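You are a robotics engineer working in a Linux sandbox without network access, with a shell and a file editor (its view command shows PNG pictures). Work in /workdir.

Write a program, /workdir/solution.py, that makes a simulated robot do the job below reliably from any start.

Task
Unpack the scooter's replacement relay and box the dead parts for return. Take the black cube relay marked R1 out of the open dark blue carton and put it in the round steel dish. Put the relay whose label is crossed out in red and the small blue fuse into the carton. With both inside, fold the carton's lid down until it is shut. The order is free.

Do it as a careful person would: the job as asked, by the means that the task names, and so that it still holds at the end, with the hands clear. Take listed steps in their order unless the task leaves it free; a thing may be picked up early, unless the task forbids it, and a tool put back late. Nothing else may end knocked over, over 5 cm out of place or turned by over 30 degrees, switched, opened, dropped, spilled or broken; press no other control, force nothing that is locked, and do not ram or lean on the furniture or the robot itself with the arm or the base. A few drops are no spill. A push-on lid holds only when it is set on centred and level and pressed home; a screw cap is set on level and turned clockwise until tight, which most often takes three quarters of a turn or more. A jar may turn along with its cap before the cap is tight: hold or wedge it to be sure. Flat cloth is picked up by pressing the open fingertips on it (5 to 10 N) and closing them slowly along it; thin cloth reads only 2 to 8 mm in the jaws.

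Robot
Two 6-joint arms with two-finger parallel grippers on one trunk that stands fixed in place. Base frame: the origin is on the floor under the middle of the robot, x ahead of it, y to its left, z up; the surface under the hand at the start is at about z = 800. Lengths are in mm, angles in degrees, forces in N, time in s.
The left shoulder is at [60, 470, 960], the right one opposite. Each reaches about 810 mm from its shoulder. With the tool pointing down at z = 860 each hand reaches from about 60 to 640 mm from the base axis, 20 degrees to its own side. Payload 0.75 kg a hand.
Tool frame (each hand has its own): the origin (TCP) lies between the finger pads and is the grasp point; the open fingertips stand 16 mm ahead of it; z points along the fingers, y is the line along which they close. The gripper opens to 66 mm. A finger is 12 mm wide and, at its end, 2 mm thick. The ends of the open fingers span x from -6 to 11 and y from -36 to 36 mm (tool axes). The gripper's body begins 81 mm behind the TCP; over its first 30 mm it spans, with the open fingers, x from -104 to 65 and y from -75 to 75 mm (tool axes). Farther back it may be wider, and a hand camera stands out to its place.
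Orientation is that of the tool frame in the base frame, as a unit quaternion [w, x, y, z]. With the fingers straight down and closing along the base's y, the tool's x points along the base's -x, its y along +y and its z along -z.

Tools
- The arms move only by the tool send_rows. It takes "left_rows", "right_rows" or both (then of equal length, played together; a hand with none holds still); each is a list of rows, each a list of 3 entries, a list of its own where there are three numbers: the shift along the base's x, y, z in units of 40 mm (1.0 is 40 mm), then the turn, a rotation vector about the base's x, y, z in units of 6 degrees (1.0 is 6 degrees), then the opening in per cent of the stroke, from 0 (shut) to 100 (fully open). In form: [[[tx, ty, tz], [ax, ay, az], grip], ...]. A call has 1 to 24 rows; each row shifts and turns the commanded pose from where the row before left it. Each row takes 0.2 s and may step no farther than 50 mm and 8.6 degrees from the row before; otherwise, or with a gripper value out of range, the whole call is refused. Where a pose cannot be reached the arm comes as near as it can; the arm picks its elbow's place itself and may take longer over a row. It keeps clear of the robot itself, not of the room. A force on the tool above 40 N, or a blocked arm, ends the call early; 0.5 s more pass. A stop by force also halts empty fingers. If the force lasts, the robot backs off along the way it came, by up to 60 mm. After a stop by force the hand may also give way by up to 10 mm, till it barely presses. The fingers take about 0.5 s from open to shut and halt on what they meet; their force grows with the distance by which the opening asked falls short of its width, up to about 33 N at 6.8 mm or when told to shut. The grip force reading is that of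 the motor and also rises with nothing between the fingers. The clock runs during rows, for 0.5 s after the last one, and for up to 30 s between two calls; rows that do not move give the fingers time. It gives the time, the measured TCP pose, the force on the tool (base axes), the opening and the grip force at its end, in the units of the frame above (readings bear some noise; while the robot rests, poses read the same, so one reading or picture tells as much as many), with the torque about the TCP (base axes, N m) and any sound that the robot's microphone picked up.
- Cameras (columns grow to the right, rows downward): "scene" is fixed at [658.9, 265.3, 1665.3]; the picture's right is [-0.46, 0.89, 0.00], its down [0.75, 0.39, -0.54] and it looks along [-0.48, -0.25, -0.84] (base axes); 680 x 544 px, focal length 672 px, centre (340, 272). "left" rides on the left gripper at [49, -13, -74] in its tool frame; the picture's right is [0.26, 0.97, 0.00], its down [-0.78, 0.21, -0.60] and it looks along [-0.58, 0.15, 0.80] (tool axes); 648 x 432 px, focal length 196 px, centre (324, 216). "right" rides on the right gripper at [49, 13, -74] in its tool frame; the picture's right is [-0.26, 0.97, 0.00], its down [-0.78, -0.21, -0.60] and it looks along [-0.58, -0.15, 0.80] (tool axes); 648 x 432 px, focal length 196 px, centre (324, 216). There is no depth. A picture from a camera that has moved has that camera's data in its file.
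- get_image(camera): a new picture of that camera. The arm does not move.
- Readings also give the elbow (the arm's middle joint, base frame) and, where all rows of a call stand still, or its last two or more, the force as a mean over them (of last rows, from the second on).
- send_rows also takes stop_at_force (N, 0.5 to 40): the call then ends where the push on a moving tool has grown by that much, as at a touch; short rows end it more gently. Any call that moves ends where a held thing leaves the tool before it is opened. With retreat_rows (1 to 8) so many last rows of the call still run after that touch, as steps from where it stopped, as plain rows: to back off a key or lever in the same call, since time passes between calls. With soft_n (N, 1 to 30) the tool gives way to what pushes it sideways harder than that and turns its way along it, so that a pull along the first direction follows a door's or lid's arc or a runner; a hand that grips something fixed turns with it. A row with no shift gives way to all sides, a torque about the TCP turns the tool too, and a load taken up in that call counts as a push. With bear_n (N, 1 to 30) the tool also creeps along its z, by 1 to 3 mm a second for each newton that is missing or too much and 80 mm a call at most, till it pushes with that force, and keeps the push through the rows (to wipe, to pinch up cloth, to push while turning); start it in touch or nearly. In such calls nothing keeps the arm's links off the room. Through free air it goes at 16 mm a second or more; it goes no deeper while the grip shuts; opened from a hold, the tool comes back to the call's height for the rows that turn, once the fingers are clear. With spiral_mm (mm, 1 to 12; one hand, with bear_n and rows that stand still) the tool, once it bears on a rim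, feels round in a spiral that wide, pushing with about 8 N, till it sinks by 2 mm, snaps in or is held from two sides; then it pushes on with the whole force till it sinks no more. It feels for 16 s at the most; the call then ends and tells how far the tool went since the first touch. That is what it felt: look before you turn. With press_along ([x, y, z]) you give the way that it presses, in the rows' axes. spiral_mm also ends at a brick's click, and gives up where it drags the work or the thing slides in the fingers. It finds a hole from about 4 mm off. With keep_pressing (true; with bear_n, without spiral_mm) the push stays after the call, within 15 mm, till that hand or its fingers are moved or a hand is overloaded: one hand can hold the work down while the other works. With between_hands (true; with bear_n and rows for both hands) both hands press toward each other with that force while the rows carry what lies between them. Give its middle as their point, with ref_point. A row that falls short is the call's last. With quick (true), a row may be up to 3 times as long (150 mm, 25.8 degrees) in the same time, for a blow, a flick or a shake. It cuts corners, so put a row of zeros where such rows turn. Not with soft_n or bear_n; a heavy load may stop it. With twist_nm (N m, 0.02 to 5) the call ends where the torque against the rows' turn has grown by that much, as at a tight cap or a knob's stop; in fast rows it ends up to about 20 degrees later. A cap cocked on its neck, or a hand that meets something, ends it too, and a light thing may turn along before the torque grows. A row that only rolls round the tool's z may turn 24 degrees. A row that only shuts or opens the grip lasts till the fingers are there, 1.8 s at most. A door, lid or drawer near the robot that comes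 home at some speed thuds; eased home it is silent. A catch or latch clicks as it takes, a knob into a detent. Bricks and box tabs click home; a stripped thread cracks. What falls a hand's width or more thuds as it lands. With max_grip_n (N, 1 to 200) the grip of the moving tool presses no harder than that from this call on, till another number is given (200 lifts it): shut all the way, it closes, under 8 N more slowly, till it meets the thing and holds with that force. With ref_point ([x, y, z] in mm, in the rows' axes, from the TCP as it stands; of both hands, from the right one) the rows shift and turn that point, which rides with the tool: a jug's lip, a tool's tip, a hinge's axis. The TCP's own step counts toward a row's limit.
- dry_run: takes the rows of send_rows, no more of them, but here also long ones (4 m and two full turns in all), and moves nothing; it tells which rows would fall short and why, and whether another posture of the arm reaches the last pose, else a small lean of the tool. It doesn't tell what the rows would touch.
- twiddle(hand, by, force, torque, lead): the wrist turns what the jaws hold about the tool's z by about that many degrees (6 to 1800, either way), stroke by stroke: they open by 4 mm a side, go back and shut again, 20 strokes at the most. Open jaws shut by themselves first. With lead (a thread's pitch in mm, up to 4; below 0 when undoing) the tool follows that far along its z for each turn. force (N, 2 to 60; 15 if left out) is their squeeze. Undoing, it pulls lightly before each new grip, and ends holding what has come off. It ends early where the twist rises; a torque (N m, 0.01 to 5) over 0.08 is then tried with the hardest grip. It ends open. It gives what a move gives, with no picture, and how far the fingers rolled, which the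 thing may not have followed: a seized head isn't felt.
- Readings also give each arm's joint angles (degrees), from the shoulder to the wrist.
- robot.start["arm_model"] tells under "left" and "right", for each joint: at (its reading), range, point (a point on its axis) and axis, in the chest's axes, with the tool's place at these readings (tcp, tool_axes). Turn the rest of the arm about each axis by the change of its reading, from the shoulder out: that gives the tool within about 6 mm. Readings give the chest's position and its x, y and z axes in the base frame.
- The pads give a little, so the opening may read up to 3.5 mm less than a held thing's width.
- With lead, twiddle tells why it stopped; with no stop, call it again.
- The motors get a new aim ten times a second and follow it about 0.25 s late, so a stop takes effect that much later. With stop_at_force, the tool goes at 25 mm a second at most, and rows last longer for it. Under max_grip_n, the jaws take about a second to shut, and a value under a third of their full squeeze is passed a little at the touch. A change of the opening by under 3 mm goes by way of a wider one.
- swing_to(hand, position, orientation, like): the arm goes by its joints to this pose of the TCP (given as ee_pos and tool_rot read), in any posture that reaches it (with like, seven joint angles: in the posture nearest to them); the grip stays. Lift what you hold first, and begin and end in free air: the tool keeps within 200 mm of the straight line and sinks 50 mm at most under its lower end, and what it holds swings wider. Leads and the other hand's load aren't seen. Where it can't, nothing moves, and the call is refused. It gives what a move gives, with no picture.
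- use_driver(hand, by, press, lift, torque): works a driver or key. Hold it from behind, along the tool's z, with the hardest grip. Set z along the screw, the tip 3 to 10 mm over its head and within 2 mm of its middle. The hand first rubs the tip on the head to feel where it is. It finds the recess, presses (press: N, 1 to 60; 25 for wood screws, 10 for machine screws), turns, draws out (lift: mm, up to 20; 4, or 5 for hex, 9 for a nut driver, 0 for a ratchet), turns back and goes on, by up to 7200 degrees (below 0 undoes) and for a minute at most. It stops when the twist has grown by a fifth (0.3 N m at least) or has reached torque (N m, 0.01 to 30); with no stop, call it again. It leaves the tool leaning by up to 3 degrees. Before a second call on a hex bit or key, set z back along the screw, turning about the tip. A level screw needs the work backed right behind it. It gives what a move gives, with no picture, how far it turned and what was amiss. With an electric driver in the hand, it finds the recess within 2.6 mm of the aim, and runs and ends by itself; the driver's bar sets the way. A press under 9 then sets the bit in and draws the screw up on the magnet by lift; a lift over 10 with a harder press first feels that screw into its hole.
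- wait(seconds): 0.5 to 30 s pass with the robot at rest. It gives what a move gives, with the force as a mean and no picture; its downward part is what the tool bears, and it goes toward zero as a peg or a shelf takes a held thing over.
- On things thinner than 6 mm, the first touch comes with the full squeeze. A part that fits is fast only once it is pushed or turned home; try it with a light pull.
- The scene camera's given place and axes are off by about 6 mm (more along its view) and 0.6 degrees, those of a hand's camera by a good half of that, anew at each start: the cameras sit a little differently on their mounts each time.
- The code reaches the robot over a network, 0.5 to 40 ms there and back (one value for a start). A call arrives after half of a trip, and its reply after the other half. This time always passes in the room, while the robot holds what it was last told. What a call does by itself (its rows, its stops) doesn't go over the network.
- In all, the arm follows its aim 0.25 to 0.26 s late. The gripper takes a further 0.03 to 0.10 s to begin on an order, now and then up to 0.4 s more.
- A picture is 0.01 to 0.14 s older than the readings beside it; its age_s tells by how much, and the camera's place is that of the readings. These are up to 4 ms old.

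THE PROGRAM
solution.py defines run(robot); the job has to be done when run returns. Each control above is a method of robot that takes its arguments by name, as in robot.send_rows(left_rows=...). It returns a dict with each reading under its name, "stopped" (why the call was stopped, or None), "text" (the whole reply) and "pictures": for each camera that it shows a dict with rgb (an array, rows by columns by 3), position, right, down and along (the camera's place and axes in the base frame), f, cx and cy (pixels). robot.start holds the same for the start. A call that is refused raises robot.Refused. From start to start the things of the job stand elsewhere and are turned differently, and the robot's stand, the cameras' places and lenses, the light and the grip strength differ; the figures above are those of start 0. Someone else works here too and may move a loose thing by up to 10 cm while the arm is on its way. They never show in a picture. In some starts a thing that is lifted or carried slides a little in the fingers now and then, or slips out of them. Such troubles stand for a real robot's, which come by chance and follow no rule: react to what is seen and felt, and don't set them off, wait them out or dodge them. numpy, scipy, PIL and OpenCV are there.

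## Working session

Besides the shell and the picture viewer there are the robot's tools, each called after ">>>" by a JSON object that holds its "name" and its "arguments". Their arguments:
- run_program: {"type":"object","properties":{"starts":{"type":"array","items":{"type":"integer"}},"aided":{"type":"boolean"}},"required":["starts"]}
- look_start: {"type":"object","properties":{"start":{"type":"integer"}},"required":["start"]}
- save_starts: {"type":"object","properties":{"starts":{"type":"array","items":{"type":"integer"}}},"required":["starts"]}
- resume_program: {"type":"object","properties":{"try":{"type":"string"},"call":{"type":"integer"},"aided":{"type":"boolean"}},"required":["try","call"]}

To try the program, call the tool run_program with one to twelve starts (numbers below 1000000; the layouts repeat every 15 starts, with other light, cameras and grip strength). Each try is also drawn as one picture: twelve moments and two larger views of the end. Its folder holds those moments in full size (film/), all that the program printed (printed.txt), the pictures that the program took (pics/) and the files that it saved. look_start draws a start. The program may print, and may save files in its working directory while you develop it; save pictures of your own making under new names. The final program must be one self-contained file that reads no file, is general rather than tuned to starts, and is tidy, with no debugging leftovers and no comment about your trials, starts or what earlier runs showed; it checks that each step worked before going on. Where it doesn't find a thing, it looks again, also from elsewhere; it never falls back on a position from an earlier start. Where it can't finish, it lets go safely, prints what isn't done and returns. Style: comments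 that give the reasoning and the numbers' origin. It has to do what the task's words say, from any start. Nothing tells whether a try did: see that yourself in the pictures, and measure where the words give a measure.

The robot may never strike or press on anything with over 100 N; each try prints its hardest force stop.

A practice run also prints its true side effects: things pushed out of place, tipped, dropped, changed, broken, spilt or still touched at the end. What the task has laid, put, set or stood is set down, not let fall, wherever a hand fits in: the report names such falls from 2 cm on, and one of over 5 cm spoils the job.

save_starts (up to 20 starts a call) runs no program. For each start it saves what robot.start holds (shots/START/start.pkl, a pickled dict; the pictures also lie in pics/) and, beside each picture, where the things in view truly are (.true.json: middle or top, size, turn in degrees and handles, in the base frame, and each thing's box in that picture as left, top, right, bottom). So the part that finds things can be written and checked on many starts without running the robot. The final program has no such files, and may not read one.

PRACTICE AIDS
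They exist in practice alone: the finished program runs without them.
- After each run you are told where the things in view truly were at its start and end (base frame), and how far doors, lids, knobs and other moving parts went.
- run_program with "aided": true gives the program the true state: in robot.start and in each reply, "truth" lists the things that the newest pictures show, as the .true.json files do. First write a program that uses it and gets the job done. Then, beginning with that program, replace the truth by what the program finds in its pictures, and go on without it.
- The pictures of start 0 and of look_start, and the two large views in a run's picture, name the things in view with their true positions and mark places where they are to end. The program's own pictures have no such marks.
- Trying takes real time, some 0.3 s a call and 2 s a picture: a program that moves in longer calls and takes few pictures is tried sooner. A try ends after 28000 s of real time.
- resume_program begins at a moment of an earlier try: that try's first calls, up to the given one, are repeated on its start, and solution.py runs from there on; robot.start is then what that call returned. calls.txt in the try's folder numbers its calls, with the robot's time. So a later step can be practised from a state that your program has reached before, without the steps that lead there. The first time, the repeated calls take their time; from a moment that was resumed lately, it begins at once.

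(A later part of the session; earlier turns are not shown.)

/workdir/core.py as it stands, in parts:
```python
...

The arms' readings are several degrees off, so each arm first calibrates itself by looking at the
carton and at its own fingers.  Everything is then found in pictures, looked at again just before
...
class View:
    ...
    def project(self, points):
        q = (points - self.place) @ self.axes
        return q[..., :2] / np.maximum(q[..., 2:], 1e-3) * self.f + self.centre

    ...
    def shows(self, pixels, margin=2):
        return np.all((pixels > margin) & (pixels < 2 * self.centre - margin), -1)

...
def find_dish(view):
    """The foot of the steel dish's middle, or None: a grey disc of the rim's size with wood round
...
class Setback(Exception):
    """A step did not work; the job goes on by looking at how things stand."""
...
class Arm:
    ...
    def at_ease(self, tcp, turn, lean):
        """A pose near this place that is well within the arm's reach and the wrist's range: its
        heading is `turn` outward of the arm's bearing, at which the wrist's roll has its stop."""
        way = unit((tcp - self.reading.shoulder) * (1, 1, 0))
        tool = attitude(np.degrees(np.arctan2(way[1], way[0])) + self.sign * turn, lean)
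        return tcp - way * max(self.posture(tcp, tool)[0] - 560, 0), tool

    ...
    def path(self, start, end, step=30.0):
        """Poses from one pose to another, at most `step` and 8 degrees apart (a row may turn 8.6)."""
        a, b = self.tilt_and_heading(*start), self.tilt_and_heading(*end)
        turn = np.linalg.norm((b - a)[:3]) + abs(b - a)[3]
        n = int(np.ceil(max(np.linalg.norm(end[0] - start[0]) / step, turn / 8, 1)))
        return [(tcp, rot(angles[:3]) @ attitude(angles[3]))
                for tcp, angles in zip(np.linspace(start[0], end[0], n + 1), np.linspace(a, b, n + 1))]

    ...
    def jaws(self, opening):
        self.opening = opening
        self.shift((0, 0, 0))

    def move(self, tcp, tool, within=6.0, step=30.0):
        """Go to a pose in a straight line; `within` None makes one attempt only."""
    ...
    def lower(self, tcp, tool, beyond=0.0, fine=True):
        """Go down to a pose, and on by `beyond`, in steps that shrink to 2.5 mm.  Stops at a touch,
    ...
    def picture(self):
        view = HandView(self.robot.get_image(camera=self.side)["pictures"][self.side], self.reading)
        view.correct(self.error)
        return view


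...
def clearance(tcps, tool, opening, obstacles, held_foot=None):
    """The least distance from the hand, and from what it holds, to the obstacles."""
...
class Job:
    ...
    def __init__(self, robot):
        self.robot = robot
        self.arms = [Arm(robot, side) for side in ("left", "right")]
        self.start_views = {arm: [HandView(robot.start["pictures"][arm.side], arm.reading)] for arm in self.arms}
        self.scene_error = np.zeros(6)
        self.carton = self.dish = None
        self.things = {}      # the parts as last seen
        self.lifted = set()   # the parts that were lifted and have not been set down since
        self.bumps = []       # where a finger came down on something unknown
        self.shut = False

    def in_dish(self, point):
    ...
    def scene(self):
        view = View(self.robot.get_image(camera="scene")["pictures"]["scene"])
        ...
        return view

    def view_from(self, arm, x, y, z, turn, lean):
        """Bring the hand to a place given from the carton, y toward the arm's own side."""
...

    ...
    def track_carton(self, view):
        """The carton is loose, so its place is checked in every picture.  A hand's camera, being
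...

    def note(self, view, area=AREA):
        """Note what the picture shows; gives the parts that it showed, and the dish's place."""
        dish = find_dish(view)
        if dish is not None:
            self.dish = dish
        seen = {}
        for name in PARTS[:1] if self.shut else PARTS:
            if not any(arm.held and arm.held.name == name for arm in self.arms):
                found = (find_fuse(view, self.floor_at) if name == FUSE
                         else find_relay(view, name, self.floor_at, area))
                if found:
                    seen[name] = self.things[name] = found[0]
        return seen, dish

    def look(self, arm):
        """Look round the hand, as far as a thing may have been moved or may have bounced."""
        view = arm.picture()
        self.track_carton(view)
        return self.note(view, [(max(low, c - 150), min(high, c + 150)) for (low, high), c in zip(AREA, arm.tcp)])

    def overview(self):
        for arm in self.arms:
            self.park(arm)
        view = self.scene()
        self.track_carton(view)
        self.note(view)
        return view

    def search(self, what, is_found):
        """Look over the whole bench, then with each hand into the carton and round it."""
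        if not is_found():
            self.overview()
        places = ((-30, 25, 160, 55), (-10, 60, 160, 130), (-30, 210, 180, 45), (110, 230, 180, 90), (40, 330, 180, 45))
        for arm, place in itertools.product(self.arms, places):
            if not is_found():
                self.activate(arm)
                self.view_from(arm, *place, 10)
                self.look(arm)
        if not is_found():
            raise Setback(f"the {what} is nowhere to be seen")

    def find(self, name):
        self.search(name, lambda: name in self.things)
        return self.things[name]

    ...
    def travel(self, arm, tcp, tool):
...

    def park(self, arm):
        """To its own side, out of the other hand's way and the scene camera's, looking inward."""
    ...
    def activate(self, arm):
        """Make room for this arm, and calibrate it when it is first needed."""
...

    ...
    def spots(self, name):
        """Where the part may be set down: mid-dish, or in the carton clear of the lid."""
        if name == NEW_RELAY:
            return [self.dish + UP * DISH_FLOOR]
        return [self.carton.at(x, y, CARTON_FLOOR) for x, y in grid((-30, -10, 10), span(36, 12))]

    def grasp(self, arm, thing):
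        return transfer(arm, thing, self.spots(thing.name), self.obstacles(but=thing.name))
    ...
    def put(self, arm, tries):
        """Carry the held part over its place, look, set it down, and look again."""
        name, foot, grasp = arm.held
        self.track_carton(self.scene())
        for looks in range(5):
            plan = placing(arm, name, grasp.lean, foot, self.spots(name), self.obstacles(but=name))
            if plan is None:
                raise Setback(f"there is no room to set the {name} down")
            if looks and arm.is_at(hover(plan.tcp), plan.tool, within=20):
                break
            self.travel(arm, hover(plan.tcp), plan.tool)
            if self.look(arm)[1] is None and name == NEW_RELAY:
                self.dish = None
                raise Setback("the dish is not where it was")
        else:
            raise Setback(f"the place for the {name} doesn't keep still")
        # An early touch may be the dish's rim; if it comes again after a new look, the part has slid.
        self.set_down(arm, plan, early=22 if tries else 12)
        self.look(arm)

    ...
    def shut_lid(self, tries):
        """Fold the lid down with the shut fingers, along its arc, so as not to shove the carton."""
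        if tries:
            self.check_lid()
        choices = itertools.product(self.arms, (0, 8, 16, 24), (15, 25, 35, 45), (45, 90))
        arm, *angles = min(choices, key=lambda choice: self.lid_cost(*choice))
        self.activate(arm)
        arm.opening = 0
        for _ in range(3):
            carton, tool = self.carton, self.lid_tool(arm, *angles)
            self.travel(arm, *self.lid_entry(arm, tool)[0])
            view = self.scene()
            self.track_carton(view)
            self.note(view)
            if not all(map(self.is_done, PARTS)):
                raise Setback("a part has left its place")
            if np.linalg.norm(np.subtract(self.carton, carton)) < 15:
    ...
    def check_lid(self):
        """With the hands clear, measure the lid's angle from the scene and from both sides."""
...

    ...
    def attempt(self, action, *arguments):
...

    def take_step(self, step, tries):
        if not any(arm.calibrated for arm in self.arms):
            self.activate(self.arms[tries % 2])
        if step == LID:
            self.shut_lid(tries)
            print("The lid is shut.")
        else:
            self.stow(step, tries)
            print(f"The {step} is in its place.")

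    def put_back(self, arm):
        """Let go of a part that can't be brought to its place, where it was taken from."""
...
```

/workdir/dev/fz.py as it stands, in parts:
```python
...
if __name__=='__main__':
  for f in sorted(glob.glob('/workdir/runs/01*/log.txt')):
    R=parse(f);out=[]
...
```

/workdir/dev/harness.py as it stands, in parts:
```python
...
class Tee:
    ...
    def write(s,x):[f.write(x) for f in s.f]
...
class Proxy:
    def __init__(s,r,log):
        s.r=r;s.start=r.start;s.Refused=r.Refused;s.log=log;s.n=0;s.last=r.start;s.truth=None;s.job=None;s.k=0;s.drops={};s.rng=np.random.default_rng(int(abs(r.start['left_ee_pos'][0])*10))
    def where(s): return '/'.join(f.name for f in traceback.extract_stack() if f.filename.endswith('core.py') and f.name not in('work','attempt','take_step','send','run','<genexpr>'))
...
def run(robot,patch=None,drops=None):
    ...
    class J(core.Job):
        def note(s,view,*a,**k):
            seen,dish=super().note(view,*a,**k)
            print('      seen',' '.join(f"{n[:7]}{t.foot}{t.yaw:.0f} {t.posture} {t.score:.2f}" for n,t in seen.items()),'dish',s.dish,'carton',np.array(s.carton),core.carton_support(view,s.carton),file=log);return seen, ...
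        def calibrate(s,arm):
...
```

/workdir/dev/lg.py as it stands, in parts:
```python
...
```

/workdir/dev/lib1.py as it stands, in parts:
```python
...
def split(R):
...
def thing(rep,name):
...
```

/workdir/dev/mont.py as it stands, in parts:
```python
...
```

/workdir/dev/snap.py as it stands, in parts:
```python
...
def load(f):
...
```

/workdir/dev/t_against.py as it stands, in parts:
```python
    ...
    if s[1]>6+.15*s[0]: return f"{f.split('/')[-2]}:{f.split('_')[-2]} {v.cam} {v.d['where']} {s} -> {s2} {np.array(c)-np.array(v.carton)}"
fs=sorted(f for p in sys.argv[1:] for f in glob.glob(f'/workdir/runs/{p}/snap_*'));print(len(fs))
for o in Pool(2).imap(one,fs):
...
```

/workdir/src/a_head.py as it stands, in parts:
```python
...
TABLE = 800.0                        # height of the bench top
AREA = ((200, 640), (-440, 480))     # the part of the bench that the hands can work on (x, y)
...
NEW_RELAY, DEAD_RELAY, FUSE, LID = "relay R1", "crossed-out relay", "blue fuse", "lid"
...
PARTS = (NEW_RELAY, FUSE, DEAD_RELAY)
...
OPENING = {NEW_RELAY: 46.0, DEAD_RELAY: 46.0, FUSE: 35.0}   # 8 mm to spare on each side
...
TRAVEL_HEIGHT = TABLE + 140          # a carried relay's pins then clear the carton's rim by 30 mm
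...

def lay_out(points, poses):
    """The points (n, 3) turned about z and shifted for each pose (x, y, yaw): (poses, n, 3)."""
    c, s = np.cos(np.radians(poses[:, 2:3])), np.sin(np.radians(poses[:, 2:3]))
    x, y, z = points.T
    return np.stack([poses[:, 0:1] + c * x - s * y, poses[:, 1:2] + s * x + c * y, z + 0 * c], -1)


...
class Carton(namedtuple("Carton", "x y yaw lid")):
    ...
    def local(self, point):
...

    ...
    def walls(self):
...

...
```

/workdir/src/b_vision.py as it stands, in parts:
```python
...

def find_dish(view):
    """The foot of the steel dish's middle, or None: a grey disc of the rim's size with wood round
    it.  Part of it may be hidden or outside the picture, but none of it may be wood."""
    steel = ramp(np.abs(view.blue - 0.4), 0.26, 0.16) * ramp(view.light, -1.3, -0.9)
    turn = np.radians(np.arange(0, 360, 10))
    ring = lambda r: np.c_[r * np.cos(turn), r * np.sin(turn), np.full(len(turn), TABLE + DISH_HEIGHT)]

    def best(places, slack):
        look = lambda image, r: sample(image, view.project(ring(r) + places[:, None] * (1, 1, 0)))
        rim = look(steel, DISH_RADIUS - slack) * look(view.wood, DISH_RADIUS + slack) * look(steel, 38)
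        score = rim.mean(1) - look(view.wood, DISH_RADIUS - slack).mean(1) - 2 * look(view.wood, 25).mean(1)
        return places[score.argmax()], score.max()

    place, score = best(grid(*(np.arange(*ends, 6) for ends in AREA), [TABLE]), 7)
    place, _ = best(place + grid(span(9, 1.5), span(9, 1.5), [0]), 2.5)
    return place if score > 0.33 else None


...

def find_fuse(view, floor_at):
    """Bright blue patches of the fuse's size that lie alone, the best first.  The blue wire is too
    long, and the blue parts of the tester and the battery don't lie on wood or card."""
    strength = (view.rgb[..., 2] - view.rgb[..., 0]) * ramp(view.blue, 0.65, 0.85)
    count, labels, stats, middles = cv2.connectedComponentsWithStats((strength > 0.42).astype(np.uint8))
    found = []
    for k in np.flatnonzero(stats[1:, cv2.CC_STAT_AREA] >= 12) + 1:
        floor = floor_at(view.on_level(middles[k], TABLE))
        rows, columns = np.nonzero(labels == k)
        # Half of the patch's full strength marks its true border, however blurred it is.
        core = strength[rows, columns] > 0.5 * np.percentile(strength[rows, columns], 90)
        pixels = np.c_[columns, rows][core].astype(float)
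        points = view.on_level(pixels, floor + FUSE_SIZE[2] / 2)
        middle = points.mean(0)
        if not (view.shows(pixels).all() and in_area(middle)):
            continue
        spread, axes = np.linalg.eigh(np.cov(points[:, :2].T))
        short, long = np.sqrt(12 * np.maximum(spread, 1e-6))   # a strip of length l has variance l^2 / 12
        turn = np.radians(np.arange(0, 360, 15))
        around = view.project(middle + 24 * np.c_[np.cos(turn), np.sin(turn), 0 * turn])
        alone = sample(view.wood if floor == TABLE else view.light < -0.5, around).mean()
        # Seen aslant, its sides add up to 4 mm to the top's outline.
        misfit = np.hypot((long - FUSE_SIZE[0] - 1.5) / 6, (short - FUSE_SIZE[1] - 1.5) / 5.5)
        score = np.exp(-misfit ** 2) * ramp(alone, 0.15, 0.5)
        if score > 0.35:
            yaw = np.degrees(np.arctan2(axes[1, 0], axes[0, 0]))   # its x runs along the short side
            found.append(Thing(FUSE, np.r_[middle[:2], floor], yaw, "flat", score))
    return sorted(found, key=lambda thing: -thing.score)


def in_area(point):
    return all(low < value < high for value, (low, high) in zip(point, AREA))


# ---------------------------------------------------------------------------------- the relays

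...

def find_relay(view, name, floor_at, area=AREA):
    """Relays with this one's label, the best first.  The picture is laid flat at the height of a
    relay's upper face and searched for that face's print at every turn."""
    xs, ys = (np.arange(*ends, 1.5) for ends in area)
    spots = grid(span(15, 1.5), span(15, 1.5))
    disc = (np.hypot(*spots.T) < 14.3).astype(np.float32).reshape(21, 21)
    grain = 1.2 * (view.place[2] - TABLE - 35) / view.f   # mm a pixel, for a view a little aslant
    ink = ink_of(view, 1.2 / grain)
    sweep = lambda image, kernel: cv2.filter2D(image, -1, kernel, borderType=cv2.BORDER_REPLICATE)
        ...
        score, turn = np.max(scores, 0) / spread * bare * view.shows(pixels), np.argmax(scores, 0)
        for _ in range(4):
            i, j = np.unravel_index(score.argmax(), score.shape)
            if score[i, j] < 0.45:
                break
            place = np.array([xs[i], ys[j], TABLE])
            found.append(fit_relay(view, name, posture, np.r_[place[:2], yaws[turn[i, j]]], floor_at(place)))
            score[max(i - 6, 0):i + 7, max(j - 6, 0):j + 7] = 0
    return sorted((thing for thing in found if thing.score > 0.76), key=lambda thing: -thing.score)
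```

>>> {"name": "run_program", "arguments": {"starts": [734,104,22], "aided": true}}

```text
start 734: the program ran to its end; ended at 237 s after 220 calls; force stops 0; side effects: none; picture: runs/015_start734/film.png
truly, at the start (base frame, mm): relay middle [390.0, 0.0, 824.0], turned -90.0 degrees; steel dish middle [403.0, 170.0, 812.0], turned 13.0 degrees; crossed-out relay middle [509.0, -223.0, 820.0], turned -39.0 degrees; controller carton top [390.0, 0.0, 804.0], turned -90.0 degrees; blown fuse middle [347.0, -180.0, 802.0], turned -90.0 degrees; controller carton middle [390.0, 0.0, 836.0], turned -90.0 degrees; carton lid middle [472.0, 0.0, 949.0], turned to 95.0 degrees (shut 0.0, open 170.0); blue ring lug middle [541.0, -126.0, 803.0], turned -85.0 degrees; relay middle [560.0, 0.0, 820.0], turned -40.0 degrees; relay middle [580.0, 130.0, 820.0], turned -76.0 degrees; green ring lug middle [575.0, -114.0, 803.0], turned -89.0 degrees
truly, at the end (base frame, mm): relay middle [405.0, 171.0, 824.0], turned -91.0 degrees; steel dish middle [403.0, 171.0, 812.0], turned 13.0 degrees; crossed-out relay middle [401.0, 25.0, 824.0], turned 29.0 degrees; controller carton top [390.0, 0.0, 804.0], turned -90.0 degrees; blown fuse middle [379.0, -29.0, 806.0], turned -92.0 degrees; controller carton middle [390.0, 0.0, 836.0], turned -90.0 degrees; carton lid middle [472.0, 0.0, 949.0], turned to 95.0 degrees (shut 0.0, open 170.0); lead battery middle [590.0, 340.0, 851.0], turned 2.0 degrees; right bench drawer middle [405.0, -290.0, 684.0], slid to 0.0 (shut 0.0, open 320.0); socket wrench middle [565.0, -334.0, 806.0], turned -81.0 degrees; left bench drawer middle [405.0, 390.0, 684.0], slid to 0.0 (shut 0.0, open 320.0)
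truly, parts that move: carton lid turns from 0 (shut) to 170 (open) degrees: 95 at the start, 95 to 95 on the way, 95 at the end; left bench drawer slides from 0 (shut) to 320 (open) mm: 0 at the start, 0 to 0 on the way, 0 at the end; right bench drawer slides from 0 (shut) to 320 (open) mm: 0 at the start, 0 to 0 on the way, 0 at the end; tester power switch turns from -16 (shut) to 16 (open) degrees: -16 at the start, -16 to -16 on the way, -16 at the end; relay test button slides from 0 (shut) to 4 (open) mm: -0 at the start, -0 to -0 on the way, -0 at the end
The relay R1 is in its place.
The blue fuse is in its place.
The crossed-out relay is in its place.
Setback: a part has left its place.
Setback: neither hand can get at the relay R1.
The relay R1 is in its place.
Setback: a part has left its place.
Setback: neither hand can get at the relay R1.
The relay R1 is in its place.
Setback: a part has left its place.
Setback: neither hand can get at the relay R1.
The relay R1 is in its place.
Setback: a part has left its place.
Setback: neither hand can get at the relay R1.
Not done: the relay R1 is not in its place.
Not done: the lid is not shut.
calls 220 pics 41 cpu 46

start 104: the program ran to its end; ended at 218 s after 222 calls; force stops 0; side effects: none; picture: runs/015_start104/film.png
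truly, at the start (base frame, mm): relay middle [390.0, 0.0, 824.0], turned -90.0 degrees; steel dish middle [403.0, 170.0, 812.0], turned 13.0 degrees; crossed-out relay middle [509.0, -223.0, 820.0], turned -39.0 degrees; controller carton top [390.0, 0.0, 804.0], turned -90.0 degrees; blown fuse middle [347.0, -180.0, 802.0], turned -90.0 degrees; controller carton middle [390.0, 0.0, 836.0], turned -90.0 degrees; carton lid middle [472.0, 0.0, 949.0], turned to 95.0 degrees (shut 0.0, open 170.0); blue ring lug middle [541.0, -126.0, 803.0], turned -85.0 degrees; relay middle [560.0, 0.0, 820.0], turned -40.0 degrees; relay middle [580.0, 130.0, 820.0], turned -76.0 degrees; green ring lug middle [575.0, -114.0, 803.0], turned -89.0 degrees
truly, at the end (base frame, mm): relay middle [405.0, 172.0, 824.0], turned -90.0 degrees; steel dish middle [402.0, 171.0, 812.0], turned 13.0 degrees; controller carton middle [387.0, 4.0, 836.0], turned -90.0 degrees; carton lid middle [387.0, 4.0, 874.0], turned to -0.0 degrees (shut 0.0, open 170.0); lead battery middle [590.0, 340.0, 851.0], turned 2.0 degrees; right bench drawer middle [405.0, -290.0, 684.0], slid to 0.0 (shut 0.0, open 320.0); socket wrench middle [565.0, -334.0, 806.0], turned -81.0 degrees; left bench drawer middle [405.0, 390.0, 684.0], slid to 0.0 (shut 0.0, open 320.0)
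truly, parts that move: carton lid turns from 0 (shut) to 170 (open) degrees: 95 at the start, -0 to 95 on the way, -0 at the end; left bench drawer slides from 0 (shut) to 320 (open) mm: 0 at the start, 0 to 0 on the way, 0 at the end; right bench drawer slides from 0 (shut) to 320 (open) mm: 0 at the start, 0 to 0 on the way, 0 at the end; tester power switch turns from -16 (shut) to 16 (open) degrees: -16 at the start, -16 to -16 on the way, -16 at the end; relay test button slides from 0 (shut) to 4 (open) mm: -0 at the start, -0 to -0 on the way, -0 at the end
The relay R1 is in its place.
The blue fuse is in its place.
The crossed-out relay is in its place.
The lid is shut.
calls 222 pics 29 cpu 31

start 22: the program ran to its end; ended at 253 s after 224 calls; force stops 0; side effects: none; picture: runs/015_start22/film.png
truly, at the start (base frame, mm): relay middle [340.0, 50.0, 824.0], turned -90.0 degrees; steel dish middle [347.0, 288.0, 812.0], turned 73.0 degrees; crossed-out relay middle [417.0, -114.0, 820.0], turned 125.0 degrees; controller carton top [340.0, 50.0, 804.0], turned -90.0 degrees; blown fuse middle [297.0, -130.0, 802.0], turned -90.0 degrees; controller carton middle [340.0, 50.0, 836.0], turned -90.0 degrees; carton lid middle [422.0, 50.0, 949.0], turned to 95.0 degrees (shut 0.0, open 170.0); relay middle [530.0, 180.0, 820.0], turned -76.0 degrees; relay middle [510.0, 50.0, 820.0], turned -40.0 degrees; blue ring lug middle [491.0, -76.0, 803.0], turned -85.0 degrees; green ring lug middle [525.0, -64.0, 803.0], turned -89.0 degrees; lead battery middle [540.0, 390.0, 851.0], turned 2.0 degrees; car fuse middle [587.0, 248.0, 802.0], turned -60.0 degrees; yellow ring lug middle [559.0, -52.0, 803.0], turned -93.0 degrees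; black ring lug middle [595.0, 58.0, 803.0], turned -90.0 degrees
truly, at the end (base frame, mm): relay middle [348.0, 290.0, 824.0], turned -91.0 degrees; steel dish middle [346.0, 289.0, 812.0], turned 73.0 degrees; crossed-out relay middle [347.0, 68.0, 824.0], turned 106.0 degrees; controller carton top [340.0, 51.0, 804.0], turned -90.0 degrees; blown fuse middle [329.0, 21.0, 806.0], turned -89.0 degrees; controller carton middle [340.0, 51.0, 836.0], turned -90.0 degrees; carton lid middle [422.0, 51.0, 949.0], turned to 95.0 degrees (shut 0.0, open 170.0); socket wrench middle [515.0, -284.0, 806.0], turned -82.0 degrees; lead battery middle [540.0, 390.0, 851.0], turned 2.0 degrees; right bench drawer middle [355.0, -240.0, 684.0], slid to 0.0 (shut 0.0, open 320.0); insulating tape middle [520.0, -440.0, 809.0], turned -90.0 degrees; relay middle [530.0, 180.0, 820.0], turned -76.0 degrees; left bench drawer middle [355.0, 440.0, 684.0], slid to 0.0 (shut 0.0, open 320.0); blue ring lug middle [491.0, -76.0, 803.0], turned -85.0 degrees
truly, parts that move: carton lid turns from 0 (shut) to 170 (open) degrees: 95 at the start, 95 to 95 on the way, 95 at the end; left bench drawer slides from 0 (shut) to 320 (open) mm: 0 at the start, 0 to 0 on the way, 0 at the end; right bench drawer slides from 0 (shut) to 320 (open) mm: 0 at the start, 0 to 0 on the way, 0 at the end
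The relay R1 is in its place.
The blue fuse is in its place.
The crossed-out relay is in its place.
Setback: a part has left its place.
Setback: the relay R1 is not where it was.
Setback: the relay R1 is not where it was.
Setback: the relay R1 is not where it was.
Setback: the relay R1 is not where it was.
Setback: the relay R1 is not where it was.
Setback: the relay R1 is not where it was.
Setback: the relay R1 is not where it was.
Not done: the relay R1 is not in its place.
Not done: the lid is not shut.
calls 224 pics 39 cpu 48
```

```bash
cd /workdir && python3 dev/lg.py 015_start734 190 203 -q | cut -c1-250; python3 dev/lg.py 015_start22 175 215 -q | cut -c1-250
```

```text
191 PIC scene shut_lid/scene
 seen blue fu[373.2 -28.2 804 ]175 flat 1.00 dish [444.5 -92 800 ] carton [389.1 3.8 0.8 95.3] (46, 0)
Setback: a part has left its place.
Setback: neither hand can get at the relay R1.
194 PIC scene find/search/overview/scene
 seen relay R[401 170 803]270 upright 0.86 blue fu[373.2 -28.2 804 ]175 flat 1.00 dish [399.5 170.5 800 ] carton [389.1 3.8 0.8 95.3] (72, 8)
The relay R1 is in its place.
195 PIC scene shut_lid/check_lid/overview/scene
 seen relay R[401 170 803]270 upright 0.86 blue fu[373.2 -28.2 804 ]175 flat 1.00 dish [399.5 170.5 800 ] carton [389.1 3.8 0.8 95.3] (72, 10)
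196 PIC left shut_lid/check_lid
197 PIC right shut_lid/check_lid
200 PIC scene shut_lid/scene
 seen blue fu[373.2 -28.1 804 ]176 flat 0.99 dish [441.5 -87.5 800 ] carton [389.1 3.8 0.8 95 ] (47, 0)
Setback: a part has left its place.
Setback: neither hand can get at the relay R1.
203 PIC scene find/search/overview/scene
 seen relay R[401 170 803]270 upright 0.86 blue fu[373.2 -28.2 804 ]175 flat 1.00 dish [399.5 170.5 800 ] carton [389.1 3.8 0.8 95 ] (70, 9)
The relay R1 is in its place.
187 t186 r put/set_down/jaws n1 d[0 0 0] p[338.1 65.7 836.3] h15 F[0.5, 4.5, 0.4] w45.8 g0.1 r564 
190 PIC right put/look
 T crossed[347 68 824]106.0/0
 seen blue fu[321.6 22 804 ]155 flat 0.87 crossed[345.1 69.3 804 ]105 upright 0.93 dish [347 296.5 800 ] carton [338.6 55.4 -1.3 95.4] (67, 0)
The crossed-out relay is in its place.
194 PIC scene shut_lid/scene
 seen relay R[345 68 804]106 upright 0.77 blue fu[322.7 22 804 ]-173 flat 1.00 crossed[345 68 804]105 upright 0.82 dish [344 289 800] carton [338.6 55.4 -1.3 95.4] (84, 3)
Setback: a part has left its place.
197 PIC left pick/see/look
 seen blue fu[323.4 18.3 804 ]178 flat 1.00 crossed[345.5 65.8 804 ]106 upright 0.93 dish [342.5 287.5 800 ] carton [338.3 49.5 0.3 95.4] (52, 0)
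Setback: the relay R1 is not where it was.
199 PIC scene find/search/overview/scene
 seen relay R[345 68 804]106 upright 0.77 blue fu[322.7 22 804 ]-173 flat 1.00 crossed[345 68 804]104 upright 0.82 dish [344 289 800] carton [338.3 49.5 0.3 95.4] (92, 1)
201 PIC left pick/see/look
 seen blue fu[323.6 18.6 804 ]179 flat 0.99 crossed[346.1 66.1 804 ]105 upright 0.93 dish [345.5 286 800 ] carton [339 49.8 -0.2 95.4] (44, 0)
Setback: the relay R1 is not where it was.
204 PIC scene find/search/overview/scene
 seen relay R[345 68 804]106 upright 0.77 blue fu[322.7 21.9 804 ]-174 flat 1.00 crossed[345 68 804]105 upright 0.82 dish [344 289 800] carton [339 49.8 -0.2 95.4] (91, 1)
206 PIC left pick/see/look
 seen blue fu[323.6 19.1 804 ]177 flat 1.00 crossed[346.1 66.7 804 ]105 upright 0.93 dish [345.5 287.5 800 ] carton [340.8 50.3 -0.9 95.4] (43, 0)
Setback: the relay R1 is not where it was.
208 PIC scene find/search/overview/scene
 seen relay R[345 68 804]106 upright 0.77 blue fu[322.7 22 804 ]-173 flat 1.00 crossed[345 68 804]104 upright 0.82 dish [344 289 800] carton [340.8 50.3 -0.9 95.4] (84, 4)
210 PIC left pick/see/look
 seen blue fu[323.7 18.5 804 ]179 flat 1.00 crossed[346.1 66.1 804 ]105 upright 0.93 dish [344 289 800] carton [339.6 49.8 -0.2 95.4] (38, 0)
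Setback: the relay R1 is not where it was.
212 PIC scene find/search/overview/scene
 seen relay R[345 68 804]106 upright 0.77 blue fu[322.7 21.9 804 ]-174 flat 1.00 crossed[345 68 804]105 upright 0.82 dish [344 289 800] carton [339.6 49.8 -0.2 95.4] (91, 1)
214 PIC left pick/see/look
 seen blue fu[322.4 20 804 ]-180 flat 1.00 crossed[345 67.6 804 ]106 upright 0.93 dish [344 287.5 800 ] carton [338.9 52 -0.4 95.4] (43, 0)
Setback: the relay R1 is not where it was.
```

```bash
cd /workdir/dev; cat > t_dish.py <<'EOF'
from snap import *
from multiprocessing import Pool
import core
def truth_of(v,run):
    T={}
    for t in v.d['truth'] or []:
        if 'centre' in t: T.setdefault(t['name'],[]).append(t)
    return T
def one(f):
    v=load(f)
    if v.carton is None or 'calibrate' in v.d['where']: return None
    import re
    txt=open(f[:f.rindex('/')]+'/log.txt').read();m=re.search(r'steel d\[(.*?)\]',txt)
    if not m: return None
    td=np.array(m.group(1).split(),float)
    p=find_dish(v)
    inview=bool(v.shows(v.project(td),25))
    return f,v.cam,v.d['where'],None if p is None else np.linalg.norm(p[:2]-td[:2]),inview,p
fs=sorted(f for p in sys.argv[1:] for f in glob.glob(f'/workdir/runs/{p}/snap_*'));print(len(fs))
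R=[r for r in Pool(2).map(one,fs) if r]
print('found',sum(r[3] is not None and r[3]<20 for r in R),'inview',sum(r[4] for r in R))
for r in R:
    if r[3] is not None and r[3]>=20: print('FALSE',r[0].split('/')[-2],r[0].split('_')[-2],r[1],r[2],r[5])
    if r[3] is None and r[4] and r[1]=='left' and 'put/look' in r[2]: print('MISS',r[0].split('/')[-2],r[0].split('_')[-2],r[1],r[2])
EOF
OMP_NUM_THREADS=1 python3 t_dish.py '01[1345]*';  OMP_NUM_THREADS=1 python3 snap.py 2 1 015_start734:191 015_start22:199
```

```text
553
found 251 inview 244
FALSE 014_start629 143 right stow/pick/see/look/picture [ 371. -263.  800.]
FALSE 015_start734 191 scene shut_lid/scene [444.5 -92.  800. ]
FALSE 015_start734 200 scene shut_lid/scene [441.5 -87.5 800. ]
FALSE 015_start734 209 scene shut_lid/scene [444.5 -89.  800. ]
FALSE 015_start734 218 scene shut_lid/scene [446.  -87.5 800. ]
```

View /workdir/dev/m1.png

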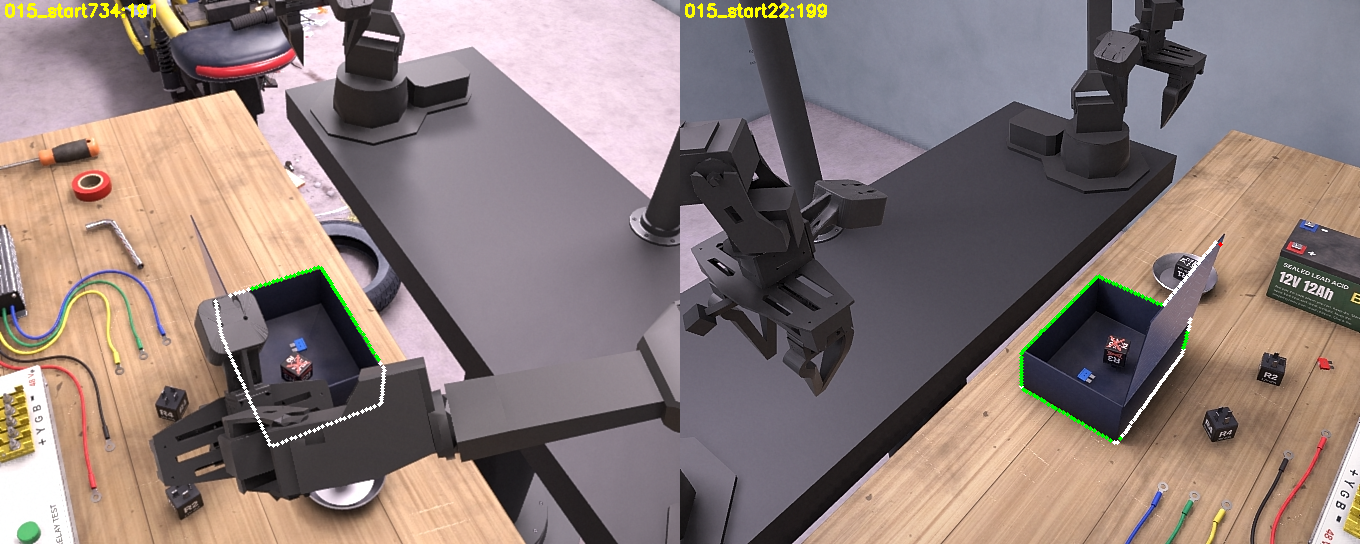

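```bash
cd /workdir && python3 - <<'EOF'
p='src/e_job.py';s=open(p).read()
a=s.index('    def note(self');b=s.index('    def find(self')
s=s[:a]+'''    def note(self, view, area=AREA):
        """Add what the picture shows in this area.  What is known already is only refined: where
        it is hidden, a lookalike elsewhere must not take its place."""
        dish = find_dish(view, area if self.dish is None else around(self.dish, 20))
        if dish is not None:
            self.dish = dish
        for name in PARTS[:1] if self.shut else PARTS:
            if not any(arm.held and arm.held.name == name for arm in self.arms):
                where = around(self.things[name].foot, 25) if name in self.things else area
                found = (find_fuse(view, where, self.floor_at) if name == FUSE
                         else find_relay(view, name, where, self.floor_at))
                if found:
                    self.things[name] = found

    def look(self, arm):
        """Look round the hand, as far as a thing may have been moved or may have bounced."""
        view = arm.picture()
        self.track_carton(view)
        self.note(view, around(arm.tcp, 170))

    def overview(self):
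        """With the arms out of the way, find everything anew; what is hidden keeps its place."""
        for arm in self.arms:
            self.park(arm)
        view = self.scene()
        self.track_carton(view)
        things, dish, self.things, self.dish = self.things, self.dish, {}, None
        self.note(view)
        self.things, self.dish = {**things, **self.things}, dish if self.dish is None else self.dish
        return view

    def search(self, what, is_found):
        """Look over the whole bench, then with each hand into the carton and round it.  A further
        search in the same step goes on from the next of these, so that it sees something new."""
        places = ((-30, 25, 160, 55), (-10, 60, 160, 130), (-30, 210, 180, 45), (110, 230, 190, 90), (40, 330, 180, 45))
        lookouts = [None] + list(itertools.product(self.arms, places))
        for _ in lookouts:
            if is_found():
                return
            lookout, self.searched = lookouts[self.searched % len(lookouts)], self.searched + 1
            if lookout is None:
                self.overview()
            else:
                arm, place = lookout
                self.activate(arm)
                self.view_from(arm, *place, 10)
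                self.look(arm)
        if not is_found():
            raise Setback(f"the {what} is nowhere to be seen")

'''+s[b:]
s=s.replace('''        self.shut = False
''','''        self.searched = 0     # how many places were looked from in this step
        self.shut = False
''')
s=s.replace('''            if self.look(arm)[1] is None and name == NEW_RELAY:
                self.dish = None
                raise Setback''','''            if name == NEW_RELAY:
                self.dish = None
            self.look(arm)
            if name == NEW_RELAY and self.dish is None:
                raise Setback''')
s=s.replace('''        if tries:
            self.check_lid()
''','''        if tries:
            self.check_lid()
        else:
            self.overview()
        if not all(map(self.is_done, PARTS)):
            raise Setback("a part has left its place")
''')
s=s.replace('''            view = self.scene()
            self.track_carton(view)
            self.note(view)
            if not all(map(self.is_done, PARTS)):
                raise Setback("a part has left its place")
''','''            self.track_carton(self.scene())
''')
s=s.replace('''            print(f"The {step} is in its place.")
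''','''            print(f"The {step} is in its place.")
        self.searched = 0
''')
open(p,'w').write(s)

p='src/b_vision.py';s=open(p).read()
s=s.replace("def find_dish(view):","def find_dish(view, area):").replace("for ends in AREA), [TABLE]), 7)","for ends in area), [TABLE]), 7)")
s=s.replace("def find_fuse(view, floor_at):","def find_fuse(view, area, floor_at):")
s=s.replace('''"""Bright blue patches of the fuse's size that lie alone, the best first.  The blue wire is too
    long,''','''"""The best bright blue patch of the fuse's size that lies alone, or None.  The blue wire is too
    long,''')
s=s.replace("and in_area(middle)):","and all(low < c < high for c, (low, high) in zip(middle, area))):")
a=s.index("    return sorted(found, key=lambda thing: -thing.score)\n\n\ndef in_area");b=s.index("# ---------------------------------------------------------------------------------- the relays")
s=s[:a]+"    return max(found, key=lambda thing: thing.score, default=None)\n\n\n"+s[b:]
s=s.replace("def find_relay(view, name, floor_at, area=AREA):","def find_relay(view, name, area, floor_at):")
s=s.replace("    return sorted((thing for thing in found if thing.score > 0.76), key=lambda thing: -thing.score)","    return max((thing for thing in found if thing.score > 0.76), key=lambda thing: thing.score, default=None)")
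open(p,'w').write(s)
p='src/a_head.py';s=open(p).read()
s=s.replace('''def lay_out(''','''def around(point, half):
    """A square on the bench round the point, as far as the hands can work there."""
    middle = np.clip(point[:2], *np.transpose(AREA))
    return [(max(low, c - half), min(high, c + half)) for (low, high), c in zip(AREA, middle)]


def lay_out(''')
open(p,'w').write(s)
p='dev/harness.py';s=open(p).read()
s=s.replace("seen,dish=super().note(view,*a,**k)","old=dict(s.things);super().note(view,*a,**k);seen={n:t for n,t in s.things.items() if old.get(n) is not t}").replace(";return seen,dish","")
open(p,'w').write(s)
EOF
bash dev/build.sh
cat > solution.py <<'EOF'
# development only: let each part fall once, then photograph it from many places
import sys; sys.path.insert(0,'/workdir/dev')
import harness, numpy as np
from core import *
def run(robot):
    rng=np.random.default_rng(int(abs(robot.start['left_ee_pos'][1])*10))
    drops={n:[str(rng.choice(['pick/rise','put/travel','put/travel']))] for n in PARTS}
    def patch(J):
        class K(J):
            def work(s):
                s.activate(s.arms[0])
                for name in PARTS:
                    s.attempt(s.stow,name,0)
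                    if any(a.held for a in s.arms): print('still held');return
                    arm=s.arms[name!=NEW_RELAY];s.activate(arm)
                    s.attempt(arm.rise,TRAVEL_HEIGHT);arm.jaws(46);s.look(arm)
                    s.overview();T=s.robot.truth
                    for pl in ((-30, 25, 160, 55), (-10, 60, 160, 130), (-30, 210, 180, 45), (110, 230, 190, 90)):
                        s.view_from(arm,*pl,10);s.look(arm);T=T+s.robot.truth
                    key={NEW_RELAY:'relay',DEAD_RELAY:'crossed-out relay',FUSE:'blown fuse'}[name]
                    c=[t for t in T if t['name']==key and not(t['tilt']>170 and np.abs(s.carton.local(t['centre'])[0]-180)<20)]
                    if not c: print('gone',name);continue
                    p=np.array(c[0]['centre']);print(name,p,c[0]['tilt'])
                    arm.opening=OPENING[name]
                    for turn in (50,110):
                        tcp,tool=arm.at_ease(np.r_[p[:2],TRAVEL_HEIGHT],turn,0)
                        if clearance(tcp,tool,46,s.carton.walls())>12 and p[0]>200:
                            s.travel(arm,tcp,tool);s.look(arm)
                            low=np.r_[tcp[:2],p[2]+40]
                            if clearance(np.linspace(tcp,low,4),tool,46,s.carton.walls())>12:
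                                arm.move(tcp,tool);arm.lower(low,tool,fine=False);s.look(arm)
        return K
    harness.run(robot,patch,drops)
EOF
cp solution.py dev/exp_drop.py
```

```text
(no output)
```

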